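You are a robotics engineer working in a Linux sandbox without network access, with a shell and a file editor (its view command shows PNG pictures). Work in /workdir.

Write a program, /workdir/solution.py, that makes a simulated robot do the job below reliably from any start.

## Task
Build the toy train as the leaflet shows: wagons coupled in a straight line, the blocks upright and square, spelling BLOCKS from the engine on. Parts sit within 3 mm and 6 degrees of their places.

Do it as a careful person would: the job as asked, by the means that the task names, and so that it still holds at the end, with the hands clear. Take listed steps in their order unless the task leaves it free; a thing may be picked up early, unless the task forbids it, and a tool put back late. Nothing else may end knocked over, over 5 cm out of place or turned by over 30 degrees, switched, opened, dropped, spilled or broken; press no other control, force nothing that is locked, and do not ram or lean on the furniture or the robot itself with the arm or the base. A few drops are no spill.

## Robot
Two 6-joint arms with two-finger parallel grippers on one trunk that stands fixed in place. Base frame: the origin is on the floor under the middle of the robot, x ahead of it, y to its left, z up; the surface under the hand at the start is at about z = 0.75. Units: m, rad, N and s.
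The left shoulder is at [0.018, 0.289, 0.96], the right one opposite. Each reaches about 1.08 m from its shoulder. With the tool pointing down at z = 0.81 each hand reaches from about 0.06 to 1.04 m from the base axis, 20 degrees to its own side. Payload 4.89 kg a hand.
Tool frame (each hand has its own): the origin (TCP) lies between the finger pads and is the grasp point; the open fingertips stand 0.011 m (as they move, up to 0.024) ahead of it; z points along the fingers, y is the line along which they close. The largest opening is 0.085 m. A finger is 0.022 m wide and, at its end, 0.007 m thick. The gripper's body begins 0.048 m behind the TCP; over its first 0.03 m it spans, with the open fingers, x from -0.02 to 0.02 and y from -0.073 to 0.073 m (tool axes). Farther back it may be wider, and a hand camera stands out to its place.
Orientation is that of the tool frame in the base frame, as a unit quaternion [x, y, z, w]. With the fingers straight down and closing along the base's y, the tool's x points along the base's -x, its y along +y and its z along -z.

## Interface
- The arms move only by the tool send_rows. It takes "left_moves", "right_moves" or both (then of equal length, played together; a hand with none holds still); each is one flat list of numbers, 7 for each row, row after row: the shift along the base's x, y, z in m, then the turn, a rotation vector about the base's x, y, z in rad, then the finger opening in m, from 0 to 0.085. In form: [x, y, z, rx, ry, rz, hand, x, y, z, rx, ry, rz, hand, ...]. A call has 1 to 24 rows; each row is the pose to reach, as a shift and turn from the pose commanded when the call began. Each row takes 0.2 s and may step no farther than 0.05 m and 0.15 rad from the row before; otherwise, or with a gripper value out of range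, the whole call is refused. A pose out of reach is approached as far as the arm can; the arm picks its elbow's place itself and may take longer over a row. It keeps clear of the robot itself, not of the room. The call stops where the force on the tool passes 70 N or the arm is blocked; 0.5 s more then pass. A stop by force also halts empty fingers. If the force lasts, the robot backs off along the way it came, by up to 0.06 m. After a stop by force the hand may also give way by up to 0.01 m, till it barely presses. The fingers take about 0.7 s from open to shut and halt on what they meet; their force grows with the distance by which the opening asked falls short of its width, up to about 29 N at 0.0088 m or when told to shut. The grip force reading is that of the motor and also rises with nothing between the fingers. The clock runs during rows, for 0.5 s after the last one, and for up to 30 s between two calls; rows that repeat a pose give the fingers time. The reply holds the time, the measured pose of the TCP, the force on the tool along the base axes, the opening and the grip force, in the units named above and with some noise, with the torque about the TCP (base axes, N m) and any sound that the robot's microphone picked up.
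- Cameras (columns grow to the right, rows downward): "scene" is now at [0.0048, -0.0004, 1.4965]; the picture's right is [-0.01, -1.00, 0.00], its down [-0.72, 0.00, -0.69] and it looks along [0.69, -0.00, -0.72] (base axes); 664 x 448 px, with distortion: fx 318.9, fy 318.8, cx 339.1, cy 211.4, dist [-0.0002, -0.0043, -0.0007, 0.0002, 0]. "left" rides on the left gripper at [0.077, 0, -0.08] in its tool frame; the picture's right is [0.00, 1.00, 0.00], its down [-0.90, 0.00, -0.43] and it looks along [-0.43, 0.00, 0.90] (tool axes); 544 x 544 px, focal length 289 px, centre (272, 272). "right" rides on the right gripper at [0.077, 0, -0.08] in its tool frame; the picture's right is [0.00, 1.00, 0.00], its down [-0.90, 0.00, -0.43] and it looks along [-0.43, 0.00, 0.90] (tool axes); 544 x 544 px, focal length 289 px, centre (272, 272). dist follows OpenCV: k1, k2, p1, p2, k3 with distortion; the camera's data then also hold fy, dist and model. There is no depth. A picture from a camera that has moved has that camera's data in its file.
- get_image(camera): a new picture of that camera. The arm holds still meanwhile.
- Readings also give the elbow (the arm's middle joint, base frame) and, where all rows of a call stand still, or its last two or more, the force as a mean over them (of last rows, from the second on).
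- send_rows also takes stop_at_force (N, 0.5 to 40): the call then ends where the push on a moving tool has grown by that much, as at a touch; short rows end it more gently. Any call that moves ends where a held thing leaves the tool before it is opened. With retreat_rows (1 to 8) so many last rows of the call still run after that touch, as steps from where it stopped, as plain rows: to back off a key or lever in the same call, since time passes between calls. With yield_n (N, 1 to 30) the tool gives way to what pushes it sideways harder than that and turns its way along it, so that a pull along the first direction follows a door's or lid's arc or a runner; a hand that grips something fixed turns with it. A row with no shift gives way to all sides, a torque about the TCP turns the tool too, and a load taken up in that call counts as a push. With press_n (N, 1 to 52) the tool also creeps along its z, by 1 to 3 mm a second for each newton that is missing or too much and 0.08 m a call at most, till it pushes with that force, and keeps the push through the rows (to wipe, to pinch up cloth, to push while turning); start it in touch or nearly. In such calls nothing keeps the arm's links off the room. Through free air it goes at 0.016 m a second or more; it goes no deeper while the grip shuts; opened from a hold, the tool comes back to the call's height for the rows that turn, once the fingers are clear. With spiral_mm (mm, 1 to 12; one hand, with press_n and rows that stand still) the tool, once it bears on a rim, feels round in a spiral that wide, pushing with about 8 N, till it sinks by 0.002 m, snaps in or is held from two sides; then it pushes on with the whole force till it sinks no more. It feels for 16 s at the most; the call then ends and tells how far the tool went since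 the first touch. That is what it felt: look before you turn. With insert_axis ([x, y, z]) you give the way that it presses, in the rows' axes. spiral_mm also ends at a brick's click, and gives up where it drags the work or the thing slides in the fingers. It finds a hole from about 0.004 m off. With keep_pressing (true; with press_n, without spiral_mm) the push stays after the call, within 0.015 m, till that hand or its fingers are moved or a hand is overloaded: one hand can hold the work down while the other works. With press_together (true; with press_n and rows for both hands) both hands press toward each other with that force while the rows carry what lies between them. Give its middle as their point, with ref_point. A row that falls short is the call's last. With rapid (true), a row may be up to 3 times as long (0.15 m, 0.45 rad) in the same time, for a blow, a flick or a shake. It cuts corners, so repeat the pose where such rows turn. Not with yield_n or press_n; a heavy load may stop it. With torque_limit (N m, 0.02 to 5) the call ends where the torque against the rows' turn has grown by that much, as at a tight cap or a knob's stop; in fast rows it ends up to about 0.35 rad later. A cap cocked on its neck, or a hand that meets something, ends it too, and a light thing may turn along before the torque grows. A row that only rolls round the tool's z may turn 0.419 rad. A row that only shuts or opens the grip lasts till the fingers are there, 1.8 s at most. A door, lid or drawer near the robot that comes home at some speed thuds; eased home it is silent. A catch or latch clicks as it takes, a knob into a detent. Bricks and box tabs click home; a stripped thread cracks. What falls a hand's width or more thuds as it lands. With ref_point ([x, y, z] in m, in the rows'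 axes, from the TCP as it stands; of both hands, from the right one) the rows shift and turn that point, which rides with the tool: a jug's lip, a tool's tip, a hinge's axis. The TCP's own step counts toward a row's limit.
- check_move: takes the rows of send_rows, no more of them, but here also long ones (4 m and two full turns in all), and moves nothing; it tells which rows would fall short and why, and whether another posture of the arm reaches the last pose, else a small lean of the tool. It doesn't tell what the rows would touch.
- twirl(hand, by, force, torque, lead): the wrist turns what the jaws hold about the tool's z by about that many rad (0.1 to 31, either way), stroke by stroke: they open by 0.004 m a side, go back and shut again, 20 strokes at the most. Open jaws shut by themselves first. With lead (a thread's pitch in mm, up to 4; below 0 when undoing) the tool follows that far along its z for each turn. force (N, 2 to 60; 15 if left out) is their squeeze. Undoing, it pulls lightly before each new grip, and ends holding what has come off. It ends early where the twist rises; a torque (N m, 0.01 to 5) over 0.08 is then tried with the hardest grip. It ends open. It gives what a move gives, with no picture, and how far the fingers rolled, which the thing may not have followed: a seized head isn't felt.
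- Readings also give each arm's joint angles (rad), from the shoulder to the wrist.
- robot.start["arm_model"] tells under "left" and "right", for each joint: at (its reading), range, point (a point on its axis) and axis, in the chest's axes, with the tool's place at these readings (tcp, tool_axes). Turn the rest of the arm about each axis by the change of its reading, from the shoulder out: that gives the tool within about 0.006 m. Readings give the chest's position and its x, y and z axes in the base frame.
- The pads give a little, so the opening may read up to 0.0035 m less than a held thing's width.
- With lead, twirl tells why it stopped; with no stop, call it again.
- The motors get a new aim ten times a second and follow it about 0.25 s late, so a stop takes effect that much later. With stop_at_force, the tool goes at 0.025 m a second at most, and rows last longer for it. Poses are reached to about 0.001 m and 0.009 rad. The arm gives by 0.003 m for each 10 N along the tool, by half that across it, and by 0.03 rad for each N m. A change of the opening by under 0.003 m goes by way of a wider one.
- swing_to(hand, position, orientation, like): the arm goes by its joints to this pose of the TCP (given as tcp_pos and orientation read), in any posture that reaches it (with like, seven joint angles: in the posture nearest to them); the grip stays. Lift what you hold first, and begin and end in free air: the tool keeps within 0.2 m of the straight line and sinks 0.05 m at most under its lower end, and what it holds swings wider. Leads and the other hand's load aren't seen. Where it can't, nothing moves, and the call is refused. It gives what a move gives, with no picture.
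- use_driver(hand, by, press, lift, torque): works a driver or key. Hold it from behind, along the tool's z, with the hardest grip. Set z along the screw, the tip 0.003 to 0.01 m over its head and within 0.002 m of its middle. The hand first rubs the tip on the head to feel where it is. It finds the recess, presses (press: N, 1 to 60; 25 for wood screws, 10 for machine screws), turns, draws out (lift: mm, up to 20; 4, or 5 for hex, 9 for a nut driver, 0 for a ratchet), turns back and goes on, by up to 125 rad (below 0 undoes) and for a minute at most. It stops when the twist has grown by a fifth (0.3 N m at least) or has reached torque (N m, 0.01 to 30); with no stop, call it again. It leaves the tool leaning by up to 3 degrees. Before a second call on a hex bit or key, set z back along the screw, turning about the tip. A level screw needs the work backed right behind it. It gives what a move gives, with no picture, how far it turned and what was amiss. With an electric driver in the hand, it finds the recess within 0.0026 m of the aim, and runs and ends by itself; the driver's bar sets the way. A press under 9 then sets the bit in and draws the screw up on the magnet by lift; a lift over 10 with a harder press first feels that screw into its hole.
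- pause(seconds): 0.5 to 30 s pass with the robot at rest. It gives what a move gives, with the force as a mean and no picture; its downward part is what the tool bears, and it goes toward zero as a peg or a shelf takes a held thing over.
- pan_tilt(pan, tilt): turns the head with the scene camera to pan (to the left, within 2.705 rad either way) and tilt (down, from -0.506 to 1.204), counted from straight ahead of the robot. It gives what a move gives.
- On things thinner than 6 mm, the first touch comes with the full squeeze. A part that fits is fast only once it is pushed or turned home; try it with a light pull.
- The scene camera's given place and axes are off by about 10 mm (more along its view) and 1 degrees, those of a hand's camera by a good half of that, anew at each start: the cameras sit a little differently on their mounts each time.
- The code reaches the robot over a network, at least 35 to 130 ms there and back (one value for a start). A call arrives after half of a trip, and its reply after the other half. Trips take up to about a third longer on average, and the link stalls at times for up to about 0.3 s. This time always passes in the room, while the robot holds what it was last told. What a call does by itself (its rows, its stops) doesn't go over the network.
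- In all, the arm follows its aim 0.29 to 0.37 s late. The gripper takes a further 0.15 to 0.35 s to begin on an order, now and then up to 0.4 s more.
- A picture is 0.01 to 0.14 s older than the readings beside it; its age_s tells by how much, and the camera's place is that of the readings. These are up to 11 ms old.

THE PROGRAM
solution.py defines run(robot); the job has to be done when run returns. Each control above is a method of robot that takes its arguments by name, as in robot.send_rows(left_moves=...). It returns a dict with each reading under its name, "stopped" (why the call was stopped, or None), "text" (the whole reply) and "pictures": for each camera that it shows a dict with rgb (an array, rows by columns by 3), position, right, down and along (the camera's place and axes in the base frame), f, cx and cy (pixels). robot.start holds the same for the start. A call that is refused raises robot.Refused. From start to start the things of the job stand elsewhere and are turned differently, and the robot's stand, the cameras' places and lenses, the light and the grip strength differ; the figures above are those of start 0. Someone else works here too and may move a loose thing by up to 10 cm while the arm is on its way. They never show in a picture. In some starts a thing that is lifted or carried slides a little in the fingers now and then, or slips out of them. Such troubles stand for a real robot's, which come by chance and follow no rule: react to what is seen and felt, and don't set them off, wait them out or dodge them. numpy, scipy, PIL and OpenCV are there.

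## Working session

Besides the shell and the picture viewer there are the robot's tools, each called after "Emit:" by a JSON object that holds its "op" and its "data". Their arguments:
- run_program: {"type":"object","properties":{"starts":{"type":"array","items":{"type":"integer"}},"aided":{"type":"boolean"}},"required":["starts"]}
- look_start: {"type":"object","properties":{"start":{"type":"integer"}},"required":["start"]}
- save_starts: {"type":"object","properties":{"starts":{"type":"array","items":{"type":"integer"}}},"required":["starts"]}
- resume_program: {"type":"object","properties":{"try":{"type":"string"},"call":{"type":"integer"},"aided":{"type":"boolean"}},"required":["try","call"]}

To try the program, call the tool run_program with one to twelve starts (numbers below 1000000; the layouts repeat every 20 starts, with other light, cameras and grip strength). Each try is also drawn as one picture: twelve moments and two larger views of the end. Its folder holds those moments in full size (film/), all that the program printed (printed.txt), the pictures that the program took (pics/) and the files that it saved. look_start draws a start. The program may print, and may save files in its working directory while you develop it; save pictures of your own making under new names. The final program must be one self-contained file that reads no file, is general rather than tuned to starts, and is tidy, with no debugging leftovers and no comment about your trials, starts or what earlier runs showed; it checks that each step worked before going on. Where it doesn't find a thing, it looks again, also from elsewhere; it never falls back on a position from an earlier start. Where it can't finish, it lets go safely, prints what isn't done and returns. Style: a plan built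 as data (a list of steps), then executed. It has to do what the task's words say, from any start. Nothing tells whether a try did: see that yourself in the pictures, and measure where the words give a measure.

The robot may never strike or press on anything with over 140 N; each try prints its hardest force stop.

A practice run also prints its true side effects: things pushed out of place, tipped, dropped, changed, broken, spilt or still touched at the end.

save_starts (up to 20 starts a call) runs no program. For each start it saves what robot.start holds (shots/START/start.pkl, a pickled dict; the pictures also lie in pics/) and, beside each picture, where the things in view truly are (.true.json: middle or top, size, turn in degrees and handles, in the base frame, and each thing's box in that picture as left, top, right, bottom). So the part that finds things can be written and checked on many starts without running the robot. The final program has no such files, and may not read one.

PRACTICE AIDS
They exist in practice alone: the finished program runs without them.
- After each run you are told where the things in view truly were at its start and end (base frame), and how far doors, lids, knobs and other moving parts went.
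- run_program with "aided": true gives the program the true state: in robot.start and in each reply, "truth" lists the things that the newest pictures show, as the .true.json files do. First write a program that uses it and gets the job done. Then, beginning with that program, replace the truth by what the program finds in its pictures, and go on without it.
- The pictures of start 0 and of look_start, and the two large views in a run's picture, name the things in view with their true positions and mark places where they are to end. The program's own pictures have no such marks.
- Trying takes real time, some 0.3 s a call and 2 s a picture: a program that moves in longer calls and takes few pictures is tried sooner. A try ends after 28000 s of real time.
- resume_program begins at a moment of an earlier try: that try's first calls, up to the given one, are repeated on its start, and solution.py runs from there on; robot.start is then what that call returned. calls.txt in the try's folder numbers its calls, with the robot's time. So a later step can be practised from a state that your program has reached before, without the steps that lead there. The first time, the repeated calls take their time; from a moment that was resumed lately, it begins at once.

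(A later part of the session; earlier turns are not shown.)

Emit:
{"op": "run_program", "data": {"starts": [21,23,25,27]}}

```text
start 21: the program ran to its end; ended at 1042 s after 514 calls; force stops 0; side effects: none; picture: runs/010_start21/film.png
truly, at the start (base frame, m): red-wheeled engine chassis middle [0.731, 0.002, 0.801], turned -83.0 degrees; train wagon middle [0.749, -0.386, 0.787], turned -13.0 degrees; train wagon middle [0.725, -0.258, 0.787], turned 1.0 degrees; black boiler middle [0.547, 0.06, 0.776], turned 154.0 degrees; red cab middle [0.64, 0.002, 0.782], turned 179.0 degrees; white roof middle [0.536, 0.261, 0.767], turned -76.0 degrees; grey funnel middle [0.916, -0.106, 0.775], turned -125.0 degrees; gold dome middle [0.688, 0.204, 0.77], turned -115.0 degrees; pink peg block middle [0.645, -0.184, 0.777], turned 88.0 degrees; orange peg block middle [0.727, -0.174, 0.777], turned 23.0 degrees; yellow peg block middle [0.56, -0.351, 0.777], turned 96.0 degrees; green peg block middle [0.87, 0.105, 0.777], turned 100.0 degrees; blue peg block middle [0.631, -0.087, 0.777], turned 65.0 degrees; purple peg block middle [0.548, -0.519, 0.772], turned -22.0 degrees; base tier front snap bead middle [0.713, 0.427, 0.967], slid to 0.0 (shut 0.0, open 0.004); base tier left door middle [0.604, 0.429, 0.871], turned to 0.0 degrees (shut 0.0, open 150.0)
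truly, at the end (base frame, m): red-wheeled engine chassis middle [0.723, 0.177, 0.801], turned -88.0 degrees; train wagon middle [0.729, 0.02, 0.787], turned -88.0 degrees; train wagon middle [0.736, -0.153, 0.787], turned -87.0 degrees; black boiler middle [0.72, 0.219, 0.804], turned 93.0 degrees; red cab middle [0.724, 0.15, 0.81], turned 93.0 degrees; white roof middle [0.724, 0.149, 0.841], turned -88.0 degrees; grey funnel middle [0.72, 0.237, 0.837], turned -23.0 degrees; gold dome middle [0.722, 0.203, 0.832], turned -106.0 degrees; pink peg block middle [0.727, 0.063, 0.805], turned 92.0 degrees; orange peg block middle [0.729, 0.016, 0.805], turned 2.0 degrees; yellow peg block middle [0.732, -0.03, 0.805], turned 91.0 degrees; green peg block middle [0.733, -0.11, 0.805], turned 92.0 degrees; blue peg block middle [0.737, -0.157, 0.805], turned 3.0 degrees; purple peg block middle [0.737, -0.204, 0.805], turned 2.0 degrees; base tier left side panel middle [0.487, 0.636, 0.872], turned to 90.0 degrees (shut 0.0, open 90.0); base tier left door middle [0.604, 0.429, 0.871], turned to 0.0 degrees (shut 0.0, open 150.0)
truly, parts that move: base tier front snap bead slides from 0 (shut) to 4 (open) mm: 0 at the start, 0 to 0 on the way, 0 at the end; base tier left door turns from 0 (shut) to 150 (open) degrees: 0 at the start, 0 to 0 on the way, 0 at the end; base tier door frame turns from 0 (shut) to 90 (open) degrees: 90 at the start, 90 to 90 on the way, 90 at the end; base tier left side panel turns from 0 (shut) to 90 (open) degrees: 90 at the start, 90 to 90 on the way, 90 at the end; base tier right door turns from 0 (shut) to 150 (open) degrees: 0 at the start, 0 to 0 on the way, 0 at the end
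stand chassis: practice drop of dome
stand chassis: practice drop of chassis
mount boiler: practice drop of boiler
mount cab: the cab is not where it was
mount cab: practice drop of cab
mount funnel: practice drop of funnel
couple wagon 1: practice drop of wagon 1
couple wagon 2: practice drop of wagon 2
mount block B: practice drop of block B
mount block O: practice drop of block O
mount block K: the right arm stopped in row 6 (right hand): the held thing left the tool; the commanded pose is now the measured one
mount block K: practice drop of block K
mount block S: practice drop of block S
mount block S: the block S is not seen in the fingers
mount block S: the right arm stopped in row 1 (right hand): the held thing left the tool; the commanded pose is now the measured one
The train is built.

start 23: the program ran to its end; ended at 1155 s after 614 calls; force stops 0; side effects: none; picture: runs/010_start23/film.png
truly, at the start (base frame, m): red-wheeled engine chassis middle [0.806, 0.22, 0.801], turned 0.0 degrees; train wagon middle [0.842, -0.089, 0.787], turned -24.0 degrees; train wagon middle [0.847, -0.44, 0.786], turned -95.0 degrees; black boiler middle [0.665, 0.282, 0.776], turned -109.0 degrees; red cab middle [0.665, 0.146, 0.782], turned -127.0 degrees; white roof middle [0.833, 0.315, 0.767], turned 104.0 degrees; grey funnel middle [0.917, 0.041, 0.775], turned -23.0 degrees; gold dome middle [0.741, 0.323, 0.77], turned -116.0 degrees; pink peg block middle [0.736, -0.201, 0.777], turned 65.0 degrees; orange peg block middle [0.64, -0.058, 0.777], turned -178.0 degrees; yellow peg block middle [0.82, -0.232, 0.777], turned 114.0 degrees; green peg block middle [0.949, 0.323, 0.777], turned -33.0 degrees; blue peg block middle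 [0.909, -0.298, 0.777], turned -114.0 degrees; purple peg block middle [0.685, -0.567, 0.768], turned 38.0 degrees; base tier left door middle [0.731, 0.437, 0.871], turned to 0.0 degrees (shut 0.0, open 150.0); base tier door frame middle [0.84, 0.437, 0.846], turned to 90.0 degrees (shut 0.0, open 90.0)
truly, at the end (base frame, m): red-wheeled engine chassis middle [0.642, 0.008, 0.801], turned -90.0 degrees; train wagon middle [0.642, -0.15, 0.787], turned -91.0 degrees; train wagon middle [0.641, -0.324, 0.787], turned -90.0 degrees; black boiler middle [0.643, 0.051, 0.804], turned -89.0 degrees; red cab middle [0.643, -0.02, 0.81], turned 180.0 degrees; white roof middle [0.643, -0.02, 0.841], turned 91.0 degrees; grey funnel middle [0.642, 0.067, 0.837], turned -47.0 degrees; gold dome middle [0.643, 0.034, 0.832], turned 170.0 degrees; pink peg block middle [0.643, -0.107, 0.805], turned 0.0 degrees; orange peg block middle [0.642, -0.152, 0.805], turned 180.0 degrees; yellow peg block middle [0.641, -0.2, 0.805], turned 89.0 degrees; green peg block middle [0.641, -0.281, 0.805], turned -89.0 degrees; blue peg block middle [0.641, -0.327, 0.805], turned 1.0 degrees; purple peg block middle [0.642, -0.374, 0.805], turned 91.0 degrees; base tier left side panel middle [0.605, 0.638, 0.872], turned to 90.0 degrees (shut 0.0, open 90.0)
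truly, parts that move: base tier left door turns from 0 (shut) to 150 (open) degrees: 0 at the start, 0 to 0 on the way, 0 at the end; base tier door frame turns from 0 (shut) to 90 (open) degrees: 90 at the start, 90 to 90 on the way, 90 at the end; base tier left side panel turns from 0 (shut) to 90 (open) degrees: 90 at the start, 90 to 90 on the way, 90 at the end; base tier right door turns from 0 (shut) to 150 (open) degrees: 0 at the start, 0 to 0 on the way, 0 at the end
mount funnel: practice drop of funnel
mount roof: practice drop of roof
couple wagon 1: practice drop of wagon 1
mount block B: practice drop of block B
mount block O: practice drop of block O
mount block C: practice drop of block C
mount block S: practice drop of block S
couple wagon 2: practice drop of block K
mount block K: the block K does not go down to its place
straighten wagon 1: the right arm stopped in row 2 (right hand): the force on the tool changed by as much as was asked; the commanded pose now lies on the row's line, as far along as the tool got
straighten wagon 2: the right arm stopped in row 2 (right hand): the force on the tool changed by as much as was asked; the commanded pose now lies on the row's line, as far along as the tool got
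The train is built.

start 25: the program ran to its end; ended at 1047 s after 516 calls; force stops 0; side effects: none; picture: runs/010_start25/film.png
truly, at the start (base frame, m): red-wheeled engine chassis middle [0.536, 0.025, 0.797], turned -57.0 degrees; train wagon middle [0.769, -0.123, 0.787], turned 149.0 degrees; train wagon middle [0.76, -0.353, 0.787], turned -85.0 degrees; black boiler middle [0.565, 0.397, 0.776], turned -136.0 degrees; red cab middle [0.545, 0.316, 0.782], turned -153.0 degrees; white roof middle [0.775, 0.316, 0.767], turned 65.0 degrees; grey funnel middle [0.855, 0.417, 0.775], turned 157.0 degrees; gold dome middle [0.927, 0.324, 0.77], turned 63.0 degrees; pink peg block middle [0.659, -0.257, 0.777], turned -19.0 degrees; orange peg block middle [0.632, -0.498, 0.768], turned 44.0 degrees; yellow peg block middle [0.593, -0.139, 0.777], turned -22.0 degrees; green peg block middle [0.879, 0.259, 0.777], turned 46.0 degrees; blue peg block middle [0.548, -0.368, 0.777], turned -167.0 degrees; purple peg block middle [0.886, -0.253, 0.777], turned 103.0 degrees; base tier front snap bead middle [0.727, 0.486, 0.967], slid to 0.0 (shut 0.0, open 0.004); base tier left door middle [0.618, 0.484, 0.871], turned to 0.0 degrees (shut 0.0, open 150.0)
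truly, at the end (base frame, m): red-wheeled engine chassis middle [0.593, 0.178, 0.801], turned -90.0 degrees; train wagon middle [0.593, 0.02, 0.787], turned -90.0 degrees; train wagon middle [0.592, -0.153, 0.787], turned -90.0 degrees; black boiler middle [0.593, 0.221, 0.804], turned 90.0 degrees; red cab middle [0.593, 0.151, 0.81], turned -90.0 degrees; white roof middle [0.593, 0.149, 0.841], turned 90.0 degrees; grey funnel middle [0.592, 0.238, 0.837], turned -22.0 degrees; gold dome middle [0.593, 0.203, 0.832], turned 114.0 degrees; pink peg block middle [0.593, 0.064, 0.805], turned 0.0 degrees; orange peg block middle [0.593, 0.018, 0.805], turned 90.0 degrees; yellow peg block middle [0.594, -0.03, 0.805], turned -90.0 degrees; green peg block middle [0.593, -0.11, 0.805], turned 1.0 degrees; blue peg block middle [0.593, -0.157, 0.805], turned -89.0 degrees; purple peg block middle [0.593, -0.204, 0.805], turned 91.0 degrees; base tier left door middle [0.618, 0.484, 0.871], turned to 0.0 degrees (shut 0.0, open 150.0); base tier left side panel middle [0.494, 0.687, 0.872], turned to 90.0 degrees (shut 0.0, open 90.0)
truly, parts that move: base tier front snap bead slides from 0 (shut) to 4 (open) mm: 0 at the start, 0 to 0 on the way, 0 at the end; base tier left door turns from 0 (shut) to 150 (open) degrees: 0 at the start, 0 to 0 on the way, 0 at the end; base tier door frame turns from 0 (shut) to 90 (open) degrees: 90 at the start, 90 to 90 on the way, 90 at the end; base tier left side panel turns from 0 (shut) to 90 (open) degrees: 90 at the start, 90 to 90 on the way, 90 at the end; base tier right door turns from 0 (shut) to 150 (open) degrees: 0 at the start, 0 to 0 on the way, 0 at the end
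stand chassis: practice drop of chassis
mount boiler: practice drop of boiler
mount cab: practice drop of cab
mount funnel: practice drop of funnel
mount funnel: the fingers did not close on the funnel
mount funnel: the funnel has moved
mount dome: practice drop of dome
couple wagon 1: practice drop of wagon 1
couple wagon 2: practice drop of block O
couple wagon 2: practice drop of wagon 2
mount block L: practice drop of block L
mount block S: practice drop of block S
The train is built.

start 27: the program ran to its end; ended at 907 s after 483 calls; force stops 0; side effects: none; picture: runs/010_start27/film.png
truly, at the start (base frame, m): red-wheeled engine chassis middle [0.55, 0.29, 0.801], turned -62.0 degrees; train wagon middle [0.546, -0.256, 0.787], turned -9.0 degrees; train wagon middle [0.787, -0.272, 0.787], turned -90.0 degrees; black boiler middle [0.498, 0.13, 0.776], turned -109.0 degrees; red cab middle [0.681, 0.284, 0.782], turned 127.0 degrees; white roof middle [0.844, 0.307, 0.767], turned 162.0 degrees; grey funnel middle [0.727, 0.031, 0.775], turned -64.0 degrees; gold dome middle [0.581, 0.057, 0.77], turned -179.0 degrees; pink peg block middle [0.701, -0.181, 0.777], turned 177.0 degrees; orange peg block middle [0.62, -0.071, 0.777], turned 142.0 degrees; yellow peg block middle [0.639, -0.537, 0.768], turned -106.0 degrees; green peg block middle [0.497, 0.029, 0.777], turned -110.0 degrees; blue peg block middle [0.671, -0.339, 0.777], turned 178.0 degrees; purple peg block middle [0.558, -0.426, 0.777], turned -165.0 degrees; base tier front snap bead middle [0.74, 0.439, 0.967], slid to 0.0 (shut 0.0, open 0.004); base tier left door middle [0.631, 0.437, 0.871], turned to 0.0 degrees (shut 0.0, open 150.0)
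truly, at the end (base frame, m): red-wheeled engine chassis middle [0.587, 0.17, 0.801], turned -92.0 degrees; train wagon middle [0.577, -0.161, 0.787], turned -91.0 degrees; train wagon middle [0.583, 0.013, 0.787], turned -91.0 degrees; black boiler middle [0.588, 0.213, 0.804], turned -91.0 degrees; red cab middle [0.586, 0.143, 0.81], turned 178.0 degrees; white roof middle [0.586, 0.142, 0.841], turned 88.0 degrees; grey funnel middle [0.589, 0.23, 0.837], turned -23.0 degrees; gold dome middle [0.587, 0.195, 0.832], turned -163.0 degrees; pink peg block middle [0.583, 0.057, 0.805], turned -92.0 degrees; orange peg block middle [0.582, 0.009, 0.805], turned 179.0 degrees; yellow peg block middle [0.581, -0.038, 0.805], turned -92.0 degrees; green peg block middle [0.579, -0.117, 0.805], turned -94.0 degrees; blue peg block middle [0.578, -0.164, 0.805], turned 179.0 degrees; purple peg block middle [0.577, -0.211, 0.805], turned 179.0 degrees; base tier left side panel middle [0.505, 0.638, 0.872], turned to 90.0 degrees (shut 0.0, open 90.0); base tier left door middle [0.631, 0.437, 0.871], turned to 0.0 degrees (shut 0.0, open 150.0)
truly, parts that move: base tier front snap bead slides from 0 (shut) to 4 (open) mm: 0 at the start, 0 to 0 on the way, 0 at the end; base tier left door turns from 0 (shut) to 150 (open) degrees: 0 at the start, 0 to 0 on the way, 0 at the end; base tier door frame turns from 0 (shut) to 90 (open) degrees: 90 at the start, 90 to 90 on the way, 90 at the end; base tier left snap bead slides from 0 (shut) to 4 (open) mm: 0 at the start, 0 to 0 on the way, 0 at the end; base tier left side panel turns from 0 (shut) to 90 (open) degrees: 90 at the start, 90 to 90 on the way, 90 at the end; base tier right door turns from 0 (shut)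 to 150 (open) degrees: 0 at the start, 0 to 0 on the way, 0 at the end
stand chassis: practice drop of chassis
mount boiler: practice drop of boiler
mount cab: practice drop of cab
mount funnel: practice drop of funnel
mount dome: practice drop of dome
couple wagon 1: practice drop of block L
couple wagon 2: practice drop of wagon 2
mount block B: practice drop of block B
mount block C: practice drop of block C
The train is built.
```

```bash
cd /workdir; grep -h cpu runs/010_start*/log.txt; grep -n "PICK block K\|!!\|INSPECT\|out of line\|STRAIGHTEN" runs/010_start23/log.txt | cut -c1-130 | tail -24; n=$(grep -n "practice drop of block S" runs/010_start23/log.txt | cut -d: -f1); sed -n "$n,\$p" runs/010_start23/log.txt | grep -v "  look\|True \[0\.[789][0-9]*\] \[ *-\?0\.[0-9]* *-\?0\.[0-9]* *-\?0\.[0-9]* *-\?0\.[0-9]* *-\?0\.[0-9]* *-\?0\.[0-9 ]*\]\|grip.*\[0\.[89][0-9]*\] \[ *-\?0" | cut -c1-150 | head -120
```

```text
cpu 212.79261190900002
cpu 225.046690702
cpu 227.074654508
cpu 190.015774868
507:STRAIGHTEN wagon 1
551:PICK block K right cost 1.8 STAGE [ 0.756 -0.155  0.759] tilts 0 0 at [ 0.6333 -0.3244  0.8052]
562:!! couple wagon 2: practice drop of block K
598:PICK block K right cost 32.5 STAGE [ 0.784 -0.288  0.777] tilts 0 0 at [ 0.7466 -0.3202  0.7772]
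615:PICK block K right cost 18.4 arrives tilts 45 45 at [ 0.7716 -0.2746  0.7772]
660:!! mount block K: the block K does not go down to its place
676:PICK block K right cost 0.5 arrives tilts 0 0 at [ 0.7582 -0.2611  0.7772]
720:INSPECT
741:   out of line [('wagon 1', np.float64(5.4)), ('wagon 2', np.float64(15.1))]
742:STRAIGHTEN wagon 1
751:!! straighten wagon 1: the right arm stopped in row 2 (right hand): the force on the tool changed by as much as was asked; the
770:INSPECT
791:   out of line [('wagon 1', np.float64(2.2)), ('wagon 2', np.float64(16.8))]
792:STRAIGHTEN wagon 1
806:INSPECT
827:   out of line [('wagon 1', np.float64(0.7)), ('wagon 2', np.float64(16.9))]
828:STRAIGHTEN wagon 2
837:!! straighten wagon 2: the right arm stopped in row 2 (right hand): the force on the tool changed by as much as was asked; the
851:INSPECT
872:   out of line [('wagon 1', np.float64(0.7)), ('wagon 2', np.float64(14.5))]
873:STRAIGHTEN wagon 2
883:INSPECT
904:   out of line [('wagon 1', np.float64(1.3)), ('wagon 2', np.float64(1.6))]
905:!! The train is built.
!! mount block S: practice drop of block S
RECOVER {'thoroughly': False}
   track block O True [0.89] [-1.6  0.5 -0.   0.  -0.  -0.8] 3
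   find block S True 1s 4 0.87 ([0.6575, -0.4579, 0.7772], 59.8, [0.0, 0.0, 1.0])
PICK block S right cost 0.2 arrives tilts 0 0 at [ 0.6575 -0.4579  0.7772]
   approach err [-0.2 -0.1 -0.5] [0.2 0.  0.2]
   approach err [ 0.1 -0.3  0.5] [-0.3  0.  -0.2]
   fingers 0.0220 -> 0.0361 [0.7, -0.4, -0.7]
   grasped off [-0.3  0.3  0.5 -0.1 -0.2 -0.2]
 PUT
   approach err [-0.1 -0.3  0.1] [-0.2  0.1 -0. ]
   send right t=665 z 0.8211 F [0.3 0.  0.4] w 0.0361 stopped in row 10 (right hand): the force on the tool changed by as much as
   release; off [-0.1 -0.1 -0.4 -0.1 -0.2  0.2]
   fingers 0.0540 -> 0.0547 [-0.1, -0.7, -0.1]
INSPECT
   track boiler True [0.61] [-0.  -0.3 -0.  -0.   0.  -0. ] 2
   out of line [('wagon 1', np.float64(6.3)), ('wagon 2', np.float64(8.5))]
STRAIGHTEN wagon 1
PICK wagon 1 right cost 0.2 STAGE [ 0.641 -0.153  0.759] tilts 0 0 at [ 0.6372 -0.1522  0.7792]
   approach err [-0.  -0.6  0.2] [-0.   0.  -0.2]
   approach err [ 0.1 -0.3  0.1] [-0.   0.   0.4]
   fingers 0.0360 -> 0.0502 [-0.4, -0.5, 0.5]
   grasped off [ 0.3  0.2  0.2 -0.2  0.   0.4]
   approach err [0.2 0.1 0.2] [-0.1 -0.2 -0.2]
   fingers 0.0680 -> 0.0683 [-0.4, 0.7, 0.4]
PICK block S right cost 1.6 STAGE [ 0.742 -0.365  0.759] tilts 0 0 at [ 0.6322 -0.3718  0.8052]
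   track block S True [0.84] [-0.2 -0.3  0.  -0.  -0.  -1.6] 1
   approach err [ 0.7 -0.7 -0.4] [-0.2 -0.3 -0.2]
   approach err [0.3 0.6 0.7] [-0.1  0.3 -0.2]
   fingers 0.0220 -> 0.0357 [-0.5, 0.5, -0.8]
   grasped off [-0.7 -0.3  0.6 -0.2 -0.4 -0.2]
 PUT
   send right t=722 z 0.7939 F [-1.2 -0.1  4.3] w 0.0357 
   release; off [ 0.8 -0.8 -0.4  0.1 -0.2  0. ]
   fingers 0.0540 -> 0.0544 [0.1, 0.1, -0.5]
PICK block C right cost 1.6 STAGE [ 0.742 -0.26   0.759] tilts 0 0 at [ 0.6322 -0.277   0.8052]
   track block C None [0.28] [0. 0. 0. 0. 0. 0.] 1
   approach err [ 0.2 -0.2  0.7] [-0.  -0.2  0.2]
   approach err [-0.3  0.2  0.1] [-0.  -0.2  0.3]
   fingers 0.0220 -> 0.0358 [3.0, -1.3, 2.1]
   grasped off [ 0.2 -0.3  0.7 -0.2  0.4  0.3]
   grip block C [0.94] [-1.9 -0.1  1.1 -0.1  0.5  0.1] w 0.0358
 PUT
   send right t=742 z 0.7941 F [0.3 0.6 1. ] w 0.0358 stopped in row 16 (right hand): the force on the tool changed by as much as
   release; off [-0.1  0.5 -0.6  0.3 -0.2  0.1]
   fingers 0.0540 -> 0.0543 [-0.4, -0.3, 0.0]
PICK block K right cost 1.8 STAGE [ 0.756 -0.155  0.759] tilts 0 0 at [ 0.6333 -0.3244  0.8052]
   track block K True [0.82] [-2.7 -0.7  0.   0.  -0.  -1.1] 1
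   approach err [-0.9 -0.   0.2] [-0.1  0.   0.1]
   approach err [ 0.3 -0.3 -0.8] [ 0.4 -0.1 -0.4]
   fingers 0.0220 -> 0.0357 [-0.5, 0.5, -0.7]
   grasped off [ 0.2 -0.4 -0.8  0.1 -0.4 -0.4]
 PUT
   fingers 0.0220 -> 0.0223 [0.8, -0.6, 1.0]
!! couple wagon 2: practice drop of block K
RECOVER {'thoroughly': False}
   track wagon 1 True [0.66, 0.72, 0.73] [-2.2 -0.  -0.   0.  -0.  -2.2] 3
   track wagon 2 True [0.85] [-2.2 -0.7  0.   0.  -0.  -2.2] 2
   track block C True [0.82] [-0.9  2.3 -0.   0.  -0.  -1.5] 3
   track block S True [0.15, 0.78, 0.78] [ 3.1 -7.1 -0.   0.  -0.   4.3] 3
   find block K True 1s 4 0.84 ([0.7466, -0.3202, 0.7772], 26.7, [1.0, 0.0, 0.0])
PICK block C right cost 0.2 arrives tilts 0 0 at [ 0.7406 -0.2564  0.7772]
   track block C True [0.85] [-0.2 -0.1  0.   0.   0.  -1.4] 1
   approach err [ 0.5 -0.6  1.1] [0.4 0.2 0.1]
   approach err [-0.3  0.4 -1.5] [-0.2 -0.2  0.1]
   fingers 0.0220 -> 0.0364 [1.1, -0.7, 1.0]
   grasped off [ 0.4 -0.2 -1.3 -0.2 -0.2  0.1]
 PUT
   approach err [ 0.3 -0.5 -0.5] [ 0.2 -0.1 -0.2]
   send right t=795 z 0.8190 F [0.3 0.5 1.3] w 0.0364 stopped in row 10 (right hand): the force on the tool changed by as much as
   release; off [-0.2 -0.1 -0.9 -0.3  0.1  0.1]
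   fingers 0.0540 -> 0.0541 [-0.3, -0.4, 0.3]
PICK block K right cost 32.5 STAGE [ 0.784 -0.288  0.777] tilts 0 0 at [ 0.7466 -0.3202  0.7772]
   approach err [-0.4 -1.3 -0. ] [ 0.4 -0.1  0. ]
   approach err [0.5 0.6 0.1] [-0.2  0.1  0. ]
   fingers 0.0220 -> 0.0361 [-0.1, -0.5, 0.3]
   grasped off [ 0.   0.7  0.2  0.2 -0.1  0. ]
 PUT
   send right t=823 z 0.7926 F [-0.4 -0.3  0.3] w 0.0361 stopped in row 16 (right hand): the force on the tool changed by as much as
   release; off [-0.2  0.2 -0.9  0.2  0.  -0.2]
   fingers 0.0540 -> 0.0544 [0.5, 0.4, 0.2]
PICK block K right cost 18.4 arrives tilts 45 45 at [ 0.7716 -0.2746  0.7772]
   approach err [ 0.6 -0.2 -0.2] [ 0.  -0.1  0.2]
   approach err [-0.3  0.1  0.5] [ 0.  -0.1  0.2]
   fingers 0.0220 -> 0.0360 [0.2, 0.0, 0.2]
   grasped off [-0.2 -0.2  0.5  0.2 -0.  -0.3]
   grip block K [0.82, 0.79, 0.53] [-0.3  0.2  0.8 -0.  -0.5 -0.3] w 0.036
 PUT
   grip block K [0.74, 0.72, 0.81] [-0.6 -0.2  2.3  0.1  2.4  0.1] w 0.036
   approach err [0.1 0.9 0.1] [-0.4  0.1 -0.1]
   grip block K [0.8, 0.76, 0.49] [ 0.  -0.1  0.1 -0.2 -0.   0.4] w 0.036
   send right t=849 z 0.8396 F [-0.7  0.3  0.4] w 0.036 stopped in row 6 (right hand): the force on the tool changed by as much as 
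   grip block K [0.83, 0.85, 0.79] [-0.1 -0.   0.1 -0.  -0.   0. ] w 0.036
   track wagon 2 True [0.87] [-0.2 -1.3 -0.   0.   0.  -0.1] 1
   approach err [-0.9 -0.8 -0.1] [-0.1 -0.2 -0. ]
   grip block K [0.83, 0.81, 0.8] [-0.1 -0.   0.3 -0.3 -0.1  0.4] w 0.036
   send right t=856 z 0.8395 F [-0.3 -0.7 -0.9] w 0.036 stopped in row 6 (right hand): the force on the tool changed by as much as 
   grip block K [0.82, 0.78, 0.75] [ 0.1  0.  -0.3  0.3  0.1 -0.4] w 0.036
   approach err [ 0.5  0.3 -0.3] [-0.1 -0.2  0.1]
   grip block K [0.8, 0.76, 0.52] [-0.1 -0.   0.1 -0.1 -0.   0.4] w 0.036
   send right t=862 z 0.8409 F [-0.4  1.1  1.3] w 0.036 stopped in row 6 (right hand): the force on the tool changed by as much as 
   grip block K [0.83, 0.77, 0.78] [-0.1  0.   0.1 -0.1 -0.  -0.1] w 0.036
   approach err [ 0.3 -0.5  0.1] [-0.2  0.1  0.1]
   grip block K [0.84, 0.73, 0.79] [-0.  -0.   0.2 -0.3 -0.1  0.3] w 0.036
   send right t=869 z 0.8404 F [0.  1.5 2.2] w 0.036 stopped in row 6 (right hand): the force on the tool changed by as much as 
   grip block K [0.81, 0.81, 0.77] [ 0.   0.  -0.1  0.1  0.  -0.3] w 0.036
   track wagon 2 True [0.84] [-0.1 -1.2 -0.   0.   0.  -0.1] 1
   approach err [ 0.3 -0.   0.1] [-0.  -0.3 -0.1]
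   grip block K [0.81, 0.73, 0.79] [-0.  -0.   0.1 -0.1 -0.   0.2] w 0.036
   send right t=876 z 0.8418 F [-0.3  1.8  1.4] w 0.036 stopped in row 6 (right hand): the force on the tool changed by as much as 
!! mount block K: the block K does not go down to its place
RECOVER {'thoroughly': False}
   send right t=885 z 0.7888 F [ 0.4 -0.1  0.9] w 0.036 stopped in row 15 (right hand): the force on the tool changed by as much as
   release; off [ 0.8 -0.5 -1.   0.   0.1  0.1]
   fingers 0.0540 -> 0.0543 [0.8, 0.6, 0.3]
   track wagon 1 True [0.66, 0.67, 0.7] [-0.5 -1.3 -0.   0.  -0.   0.2] 3
   track wagon 2 True [0.77] [ 0.   1.  -0.   0.  -0.  -0.1] 3
   track block K True [0.85] [ 1.6 -1.5  0.   0.   0.  -0.1] 3
PICK block K right cost 0.5 arrives tilts 0 0 at [ 0.7582 -0.2611  0.7772]
   approach err [ 0.5 -0.   0.2] [ 0.1 -0.1 -0.4]
```

```bash
cd /workdir && wc -l src/*.py dev/*.py && cat src/f_builder.py
```

```text
   263 src/a_geometry.py
   468 src/b_vision.py
   145 src/c_arm.py
   254 src/d_scene.py
   261 src/e_planner.py
   443 src/f_builder.py
   111 dev/bundle.py
    13 dev/colfit.py
    22 dev/colfit2.py
    14 dev/colplot.py
    41 dev/colstat.py
     2 dev/f.py
    29 dev/faces.py
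    84 dev/geo.py
    51 dev/lib.py
     9 dev/show.py
    33 dev/t1.py
    14 dev/t10.py
     8 dev/t2.py
    20 dev/t3.py
    13 dev/t4.py
    48 dev/t5.py
    16 dev/t6.py
    20 dev/t7.py
    25 dev/t8.py
    28 dev/t9.py
    12 dev/x_case.py
    20 dev/x_drop.py
    51 dev/x_log.py
    29 dev/x_survey.py
  2547 total


# ---------------------------------------------------------------- the plan

@dataclass(frozen=True)
class Step:
    """One thing to do. A part's place is given in the frame of a vehicle, its host."""
    action: str
    part: str = ""
    host: str = ""
    x: float = 0                # the place along the host, mm
    z: float = 0                # the height of the part's underside there, mm
    entry: float = 0            # how far the part goes down over its peg or pin, mm

    def __str__(self):
        return f"{self.action} {self.part}".strip()


PLAN = [
    Step("survey"),
    Step("stand", "chassis"),
    Step("mount", "boiler", "chassis", x=-31, z=28, entry=52),
    Step("mount", "cab", "chassis", x=40, z=28, entry=56),
    Step("mount", "funnel", "chassis", x=-48, z=62, entry=18),
    Step("mount", "dome", "chassis", x=-14, z=62, entry=11),
    Step("mount", "roof", "chassis", x=40, z=74, entry=10),
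    Step("couple", "wagon 1", "chassis", entry=16),
    Step("couple", "wagon 2", "wagon 1", entry=16),
    Step("mount", "block B", "wagon 1", x=-47, z=28, entry=28),
    Step("mount", "block L", "wagon 1", x=0, z=28, entry=28),
    Step("mount", "block O", "wagon 1", x=47, z=28, entry=28),
    Step("mount", "block C", "wagon 2", x=-47, z=28, entry=28),
    Step("mount", "block K", "wagon 2", x=0, z=28, entry=28),
    Step("mount", "block S", "wagon 2", x=47, z=28, entry=28),
    Step("inspect"),
    Step("straighten", "wagon 1", "chassis", x=173),
    Step("straighten", "wagon 2", "chassis", x=346),
]
# Each hand's pictures of the work place: the point looked at (board frame, y towards the hand's
# side), and the bearing and slant of the look in degrees.
SURVEY = [(0.0, 0.24, 0, 15), (0.03, 0.02, -20, 42), (0.0, 0.28, 80, 32),
          (0.0, 0.04, -80, 34), (-0.08, 0.25, -140, 14), (0.08, 0.22, 25, 40)]
OUTER_PEGS = np.array([(-47, 0, 0), (47, 0, 0)]) * MM
TOUCH = 6                       # N
TRIES = 24                      # transfers and setbacks for one step


# ---------------------------------------------------------------- carrying it out

class Builder:
    """Carries out steps: looks, picks, puts, checks, and recovers from setbacks."""

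    def __init__(self, robot):
        self.robot = robot
        self.arms = [Arm(robot, "left"), Arm(robot, "right")]
        self.scene = self.planner = None
        self.focus = None               # where the last thing was done
        self.inspected = False          # nothing was handled since the train was looked over

    # ------------------------------------------------------------ moving and looking

    def travel(self, arm, T):
        """Bring a tool to a pose through free air, with the other arm out of the way."""
        for other in self.arms:
            if other is not arm and not other.resting:
                self.go(other, *self.planner.way(other, other.home))
        self.go(arm, *self.planner.way(arm, T))

    def go(self, arm, *waypoints, **options):
        stopped = arm.move(*waypoints, **options)
        if stopped:
            raise Setback(f"the {arm.name} arm {stopped}")

    def approach(self, arm, T):
        """Bring a tool exactly to a pose close by, ready to stop at a touch."""
        self.go(arm, arm.aim_for(T), stride=0.01, stop_at_force=TOUCH)

    def look(self, arm):
        view = arm.picture()
        colour = view.board_colour(self.scene.board)
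        if colour is not None:
            arm.colour = colour
        if arm.colour is None:
            raise Setback(f"the {arm.name} camera does not see the board")
        view.classify(arm.colour)
        if arm.held:
            self.measure_grip(arm, view)
            view.mask_hand(placed(SHAPES[arm.held], view.tool @ arm.grip))
        return view

    def measure_grip(self, arm, view):
        """See how the held part lies in the fingers now."""
        shape, axes = SHAPES[arm.held], view.tool[:3, :3]
        expected = view.tool @ arm.grip
        T = fit(shape, expected, [view], [], stiffness((1, 0.4, 1, 0.6, 1, 0.6), axes), (5, 4, 3, 2, 2))
        score = judge(shape, T, [view], []) or 0
        if score < 0.85:
            slides = grid(np.arange(-14, 15, 2), [0], np.arange(-8, 21, 2), [0], np.arange(-36, 37, 6), [0])
            rough = best_twist(shape, expected, [view], [], slides @ np.kron(np.eye(2), axes.T))[1]
            for start in (expected, rough):
                slid = fit(shape, start, [view], [], stiffness((4, 0.4, 4, 0.6, 5, 0.6), axes), (9, 7, 5, 3, 2, 2))
                again = judge(shape, slid, [view], []) or 0
                if again > score + 0.06:
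                    score, T = again, slid
        if score < 0.3:
            raise Setback(f"the {arm.held} is not seen in the fingers")
        arm.grip = inverse(view.tool) @ T
        self.scene.put(arm.held, T)

    def look_from(self, arm, target, distance, bearing, slant):
        """A picture of a point, from farther off where there is no room; none if out of reach."""
        arm.opening = MAX_OPENING
        for farther in np.arange(0, 0.25, 0.03):
            T = arm.vantage(target, distance + farther, bearing * DEG * arm.side, slant * DEG)
            if T is not None and self.planner.is_clear(arm, T, 0.04):
                self.travel(arm, T)
                return [self.look(arm)]
        return []

    def look_everywhere(self, offset=(0, 0)):
        board = self.scene.board
        return [view for arm in self.arms for x, y, bearing, slant in SURVEY
                for view in self.look_from(arm, apply(board, (x + offset[0], (y + offset[1]) * arm.side, 0)),
                                           0.42, bearing, slant)]

    def look_around(self, point):
        """A few close pictures of one place."""
        arm = self.arm_for(point)
        return [view for bearing, slant in ((0, 20), (60, 35), (-50, 30))
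                for view in self.look_from(arm, point, 0.3, bearing, slant)]

    def arm_for(self, point):
        return max(self.arms, key=lambda arm: arm.side * point[1] + 0.2 * (not arm.resting))

    def take_stock(self, views, near=None):
        """Check the known parts against pictures, and search these for the missing ones."""
        scene = self.scene
        for name in SHAPES:
            if name in scene.poses and scene.track(name, nearest_views(views, scene.centre(name), 4)) is False:
                scene.forget(name)
        overhead = scene.overhead(views, near)
        for tumbled, name in itertools.product((False, True) if near is None else (True,), SHAPES):
            if name not in scene.poses:
                scene.find(name, overhead, tumbled)

    def search(self, names):
        """Look again, and from other places, until the named parts are known."""
        offsets = [(0, 0), (-0.14, 0.08), (0.06, -0.1)]
        while missing := [name for name in names if name not in self.scene.poses]:
            if not offsets:
                raise Impasse("not found: " + ", ".join(missing))
            self.take_stock(self.look_everywhere(offsets.pop(0)))

    # ------------------------------------------------------------ picking and putting

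    def grasp(self, name, move):
        """Close the fingers on a part; returns its pose in the tool frame."""
        arm, scene, shape = move.arm, self.scene, SHAPES[name]
        planned = scene.poses[name]
        self.focus, self.inspected = scene.centre(name), False
        arm.opening = move.pick.opening
        self.travel(arm, shifted(planned @ move.hold, HOVER * UP))
        if scene.track(name, [self.look(arm)]) is False:
            scene.forget(name)
            raise Setback(f"the {name} is not where it was")
        found = shape.nearest_twin(scene.poses[name], planned)
        if np.abs(twist_between(shape, planned, found)).max() > 5:
            raise Setback(f"the {name} has moved")
        for height in (HOVER / 2, 0):
            self.approach(arm, shifted(found @ move.hold, height * UP))
        arm.set_fingers(move.width - 0.014)
        if abs(arm.width - move.width + 0.0015) > 0.005:
            raise Setback(f"the fingers did not close on the {name}")
        # The pads centre and square the part, but leave it where it is along them.
        twist = twist_between(shape, inverse(move.hold), inverse(arm.tool) @ found)
        return twisted(shape, inverse(move.hold), twist * (1, 0, 1, 0, 1, 0))

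    def pick(self, name, move):
        arm = move.arm
        arm.held, arm.grip = name, self.grasp(name, move)
        self.scene.put(name, arm.tool @ arm.grip)
        self.go(arm, shifted(arm.aim, HOVER * UP))
        self.look(arm)

    def put(self, move, step=None):
        """Set the held part down at the transfer's target, or at its place in the train."""
        arm, scene = move.arm, self.scene
        name, shape = arm.held, SHAPES[arm.held]
        entry, host = (step.entry * MM, step.host) if step else (0, "")

        def goal():
            T = shape.nearest_twin(self.goal(step), move.target) if host else move.target
            return shape.nearest_twin(T, T @ move.hold @ arm.grip) if shape.symmetry == 0 else T

        def tool_at(height):
            return shifted(goal() @ inverse(arm.grip), height * UP)

        def is_lined_up():
            self.look(arm)
            error = twist_between(shape, scene.poses[name], shape.nearest_twin(goal(), scene.poses[name]))
            return np.hypot(*error[:2]) < 1.2 and np.abs(error[3:]).max() < 1.5

        hover = max(entry + 0.04, 0.06)
        self.travel(arm, tool_at(hover))
        self.focus = goal()[:3, 3]
        for _ in range(5):
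            view = self.look(arm)
            if host and scene.track(host, [view]) is False:
                raise Setback(f"the {host} is not where it was")
            for _ in range(3 if host else 0):
                self.approach(arm, tool_at(entry + 0.006))
                if is_lined_up():
                    break
                self.go(arm, arm.aim_for(tool_at(entry + 0.018)))
            arm.move(arm.aim_for(tool_at(entry + 0.003)), arm.aim_for(tool_at(-0.003)),
                     stride=0.005, stop_at_force=TOUCH)
            if not arm.is_squeezing:
                raise Setback(f"the {name} slipped out of the fingers")
            if (arm.tool @ arm.grip)[2, 3] - goal()[2, 3] < 0.0025:
                break
            self.go(arm, shifted(arm.aim, (tool_at(hover)[2, 3] - arm.tool[2, 3]) * UP))
        else:
            raise Setback(f"the {name} does not go down to its place")
        scene.put(name, goal(), None if shape.is_vehicle else host)
        self.release(arm, move.put.opening)
        views = [self.look(arm)]
        if host:
            scene.track(host, views)
        if scene.track(name, views) is False:
            scene.forget(name)
            raise Setback(f"the {name} did not stay where it was put")

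    def release(self, arm, opening):
        arm.set_fingers(opening)
        arm.held = None
        self.go(arm, shifted(arm.aim, HOVER * UP))

    def set_aside(self, arm):
        """Put the held part down at a free place, as it lies in the fingers."""
        name, scene, planner = arm.held, self.scene, self.planner
        scene.put(name, arm.tool @ arm.grip)
        hold, options = inverse(arm.grip), []
        for cost, T in planner.stages(name):
            stance = planner.stance(arm, shifted(T @ hold, 0.003 * UP), arm.width, name)
            if stance:
                options.append((cost + stance.cost + abs(stance.roll - arm.roll(arm.aim)), T, stance))
        if not options:
            raise Impasse(f"there is no room for the {name}")
        _, T, stance = min(options, key=lambda option: option[0])
        self.travel(arm, shifted(T @ hold, 0.06 * UP))
        arm.move(arm.aim_for(shifted(T @ hold, -0.01 * UP)), stride=0.005, stop_at_force=TOUCH)
        scene.put(name, T)
        self.release(arm, stance.opening)

    def free_hands(self):
        """Get both hands empty, open and up."""
        scene = self.scene
        for arm in self.arms:
            if arm.held and not arm.is_squeezing:
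                scene.forget(arm.held)
                arm.held, self.focus = None, np.r_[arm.tool[:2, 3], scene.board[2, 3]]
            if not arm.held and arm.is_squeezing:
                arm.set_fingers(arm.width + 0.016)
            if arm.tool[2, 3] < scene.board[2, 3] + 0.15:
                self.go(arm, shifted(arm.aim, (scene.board[2, 3] + 0.15 - arm.tool[2, 3]) * UP))
            if arm.held:
                self.set_aside(arm)

    def recover(self, thoroughly):
        """After a setback: free the hands and see how things now lie."""
        self.free_hands()
        if thoroughly:
            self.take_stock(self.look_everywhere())
        self.take_stock(self.look_around(self.focus), self.focus)

    # ------------------------------------------------------------ the steps

    def survey(self, step):
        """Find the board, calibrate the hand cameras on it, find the parts and choose the line."""
        views = [View(picture, None if camera == "scene" else camera)
                 for camera, picture in self.robot.start["pictures"].items()]
        board = locate_board(views, TABLE + BOARD_THICKNESS)
        for pan, tilt in ((0, 0.9), (0.4, 0.7), (-0.4, 0.7)):
            if board is None:
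                self.robot.pan_tilt(pan=pan, tilt=tilt)
                view = View(self.robot.get_image(camera="scene")["pictures"]["scene"])
                board = locate_board([view], TABLE + BOARD_THICKNESS)
        if board is None:
            raise Impasse("the work board is not in sight")
        self.scene, self.focus = Scene(board), board[:3, 3]
        self.planner = Planner(self.scene, self.arms)
        views = self.look_everywhere()
        self.scene.calibrate(views, self.arms, (24, 20, 14, 10, 6, 4, 3, 2))
        self.scene.measure_case(views)
        self.take_stock(views)
        self.scene.calibrate(views, self.arms, (3, 2, 1.5))
        self.planner.choose_line()

    def transfer(self, step):
        """Move a step's part nearer to its place, or else one part that hinders this."""
        name, scene, planner = step.part, self.scene, self.planner
        self.search([name, step.host] if step.host else [name])
        goal, move = self.goal(step), None
        hindering = [name] if scene.topmost(name) != name else []
        if SHAPES[name].is_vehicle and not hindering:
            along = apply(inverse(planner.line) @ goal, SHAPES[name].vertices)[:, 0]
            hindering = [other for other in planner.lane_users((along.min(), along.max())) if other != name]
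        if not hindering:
            move = planner.route(name, goal)
        for _ in range(4):
            if move:
                hindering = sorted(move.pick.in_the_way | move.put.in_the_way)
            if not hindering:
                break
            moves = [(other, planner.park(other)) for other in map(scene.topmost, hindering)]
            name, move = min(moves, key=lambda item: item[1].cost if item[1] else np.inf)
            hindering = []
        if move is None:
            raise Setback(f"there is no way to take the {name}")
        self.pick(name, move)
        self.put(move, step if move.arrives else None)

    def inspect(self, step):
        """Look the whole train over."""
        points = [apply(self.planner.line, (x, 0, 0.03)) for x in (0.0, 0.173, 0.346)]
        points.sort(key=lambda point: self.arm_for(point).resting)
        self.take_stock([view for point in points for bearing in (-25, 40)
                         for view in self.look_from(self.arm_for(point), point, 0.25, bearing, 30)])
        self.inspected = True

    def straighten(self, step):
        """Slide a coupled wagon into the engine's line without lifting it."""
        name, goal = step.part, self.goal(step)
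        move = self.planner.transfer(name, self.scene.poses[name], [(0, goal)], {})
        if move is None:
            raise Setback(f"there is no way to take the {name}")
        arm, grip = move.arm, self.grasp(name, move)
        for _ in range(6):
            if out_of_line(arm.tool @ grip, goal) < 0.7 * MM:
                break
            self.approach(arm, goal @ inverse(grip))
        self.scene.put(name, self.scene.levelled(WAGON, arm.tool @ grip))
        self.release(arm, move.put.opening)

    def goal(self, step):
        """Where a step's part belongs, given where its host stands."""
        if step.action == "stand":
            return self.planner.line
        host = self.scene.poses[step.host]
        if step.action == "couple":
            return level(*apply(host, PIN * (1, 1, 0)), yaw_of(self.planner.line)) @ level(*-RING[:2], 0)
        return host @ level(step.x * MM, 0, step.z * MM)

    def is_done(self, step):
        if self.planner is None or self.planner.line is None:
            return False
        if not step.part:
            return step.action == "survey" or self.inspected
        if not {step.part, step.host or step.part} <= self.scene.poses.keys():
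            return False
        shape, T, goal = SHAPES[step.part], self.scene.poses[step.part], self.goal(step)
        error = twist_between(shape, shape.nearest_twin(goal, T), T)
        shift, angle = np.linalg.norm(error[:3]), np.linalg.norm(error[3:])
        is_level = abs(error[2]) < 2 and np.hypot(*error[3:5]) < 2
        if step.action == "stand":
            is_loaded = bool(self.scene.load(step.part, T))
            return is_level and ((shift < 12 and angle < 4) or (is_loaded and self.planner.suits(T)))
        if step.action == "couple":
            return is_level and angle < 12 and np.linalg.norm(apply(T, RING) - apply(goal, RING)) < 4 * MM
        if step.action == "mount":
            return shift < 3 and angle < 4
        return out_of_line(T, goal) < 2 * MM

    def open_steps(self, plan):
        """The steps that are not done; what the others have built is to be left alone."""
        undone, built = [], set()
        for step in plan:
            if not self.is_done(step):
                undone.append(step)
            elif step.part:
                built.add(step.part)
                if step.action == "stand":
                    self.planner.line = self.scene.poses[step.part]
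                if step.action == "mount":
                    self.scene.put(step.part, self.scene.poses[step.part], step.host)
        if self.planner:
            self.planner.fixed = built
        return undone

    def carry_out(self, plan):
        """Work at the first open step until there is none."""
        actions = {"survey": self.survey, "stand": self.transfer, "mount": self.transfer,
                   "couple": self.transfer, "inspect": self.inspect, "straighten": self.straighten}
        tries, setbacks, upset = Counter(), Counter(), False
        while undone := self.open_steps(plan):
            step = undone[0]
            tries[step] += 1
            if tries[step] > TRIES:
                raise Impasse(f"too many tries to {step}")
            try:
                if upset and step.action != "survey":
                    self.recover(thoroughly=setbacks[step] % 3 == 2)
                    setbacks[step] += 1
                else:
                    actions[step.action](step)
                upset = False
            except (Setback, self.robot.Refused) as setback:
                print(f"{step}: {setback}")
                upset = True

    def withdraw(self):
        """Leave the hands empty and clear; a part that can go nowhere else is lowered where it is."""
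        for _ in range(3 if self.planner else 0):
            try:
                self.free_hands()
                for arm in self.arms:
                    if not arm.resting:
                        self.go(arm, *self.planner.way(arm, arm.home))
                return
            except (Setback, Impasse, self.robot.Refused) as setback:
                print(f"withdraw: {setback}")
            for arm in self.arms:
                if arm.held:
                    arm.move(shifted(arm.aim, (TABLE - arm.aim[2, 3]) * UP), stride=0.01, stop_at_force=TOUCH)
                    arm.set_fingers(arm.width + 0.016)
                    arm.held = None


def out_of_line(T, goal):
    """How far a wagon's outer pegs stand beside their places."""
    return np.linalg.norm((apply(T, OUTER_PEGS) - apply(goal, OUTER_PEGS))[:, :2], axis=1).max()


def run(robot):
    builder = Builder(robot)
    try:
        builder.carry_out(PLAN)
    except Impasse as impasse:
        print(f"Giving up: {impasse}")
    finally:
        builder.withdraw()
    undone = builder.open_steps(PLAN)
    print("Not done: " + ", ".join(map(str, undone)) if undone else "The train is built.")
```

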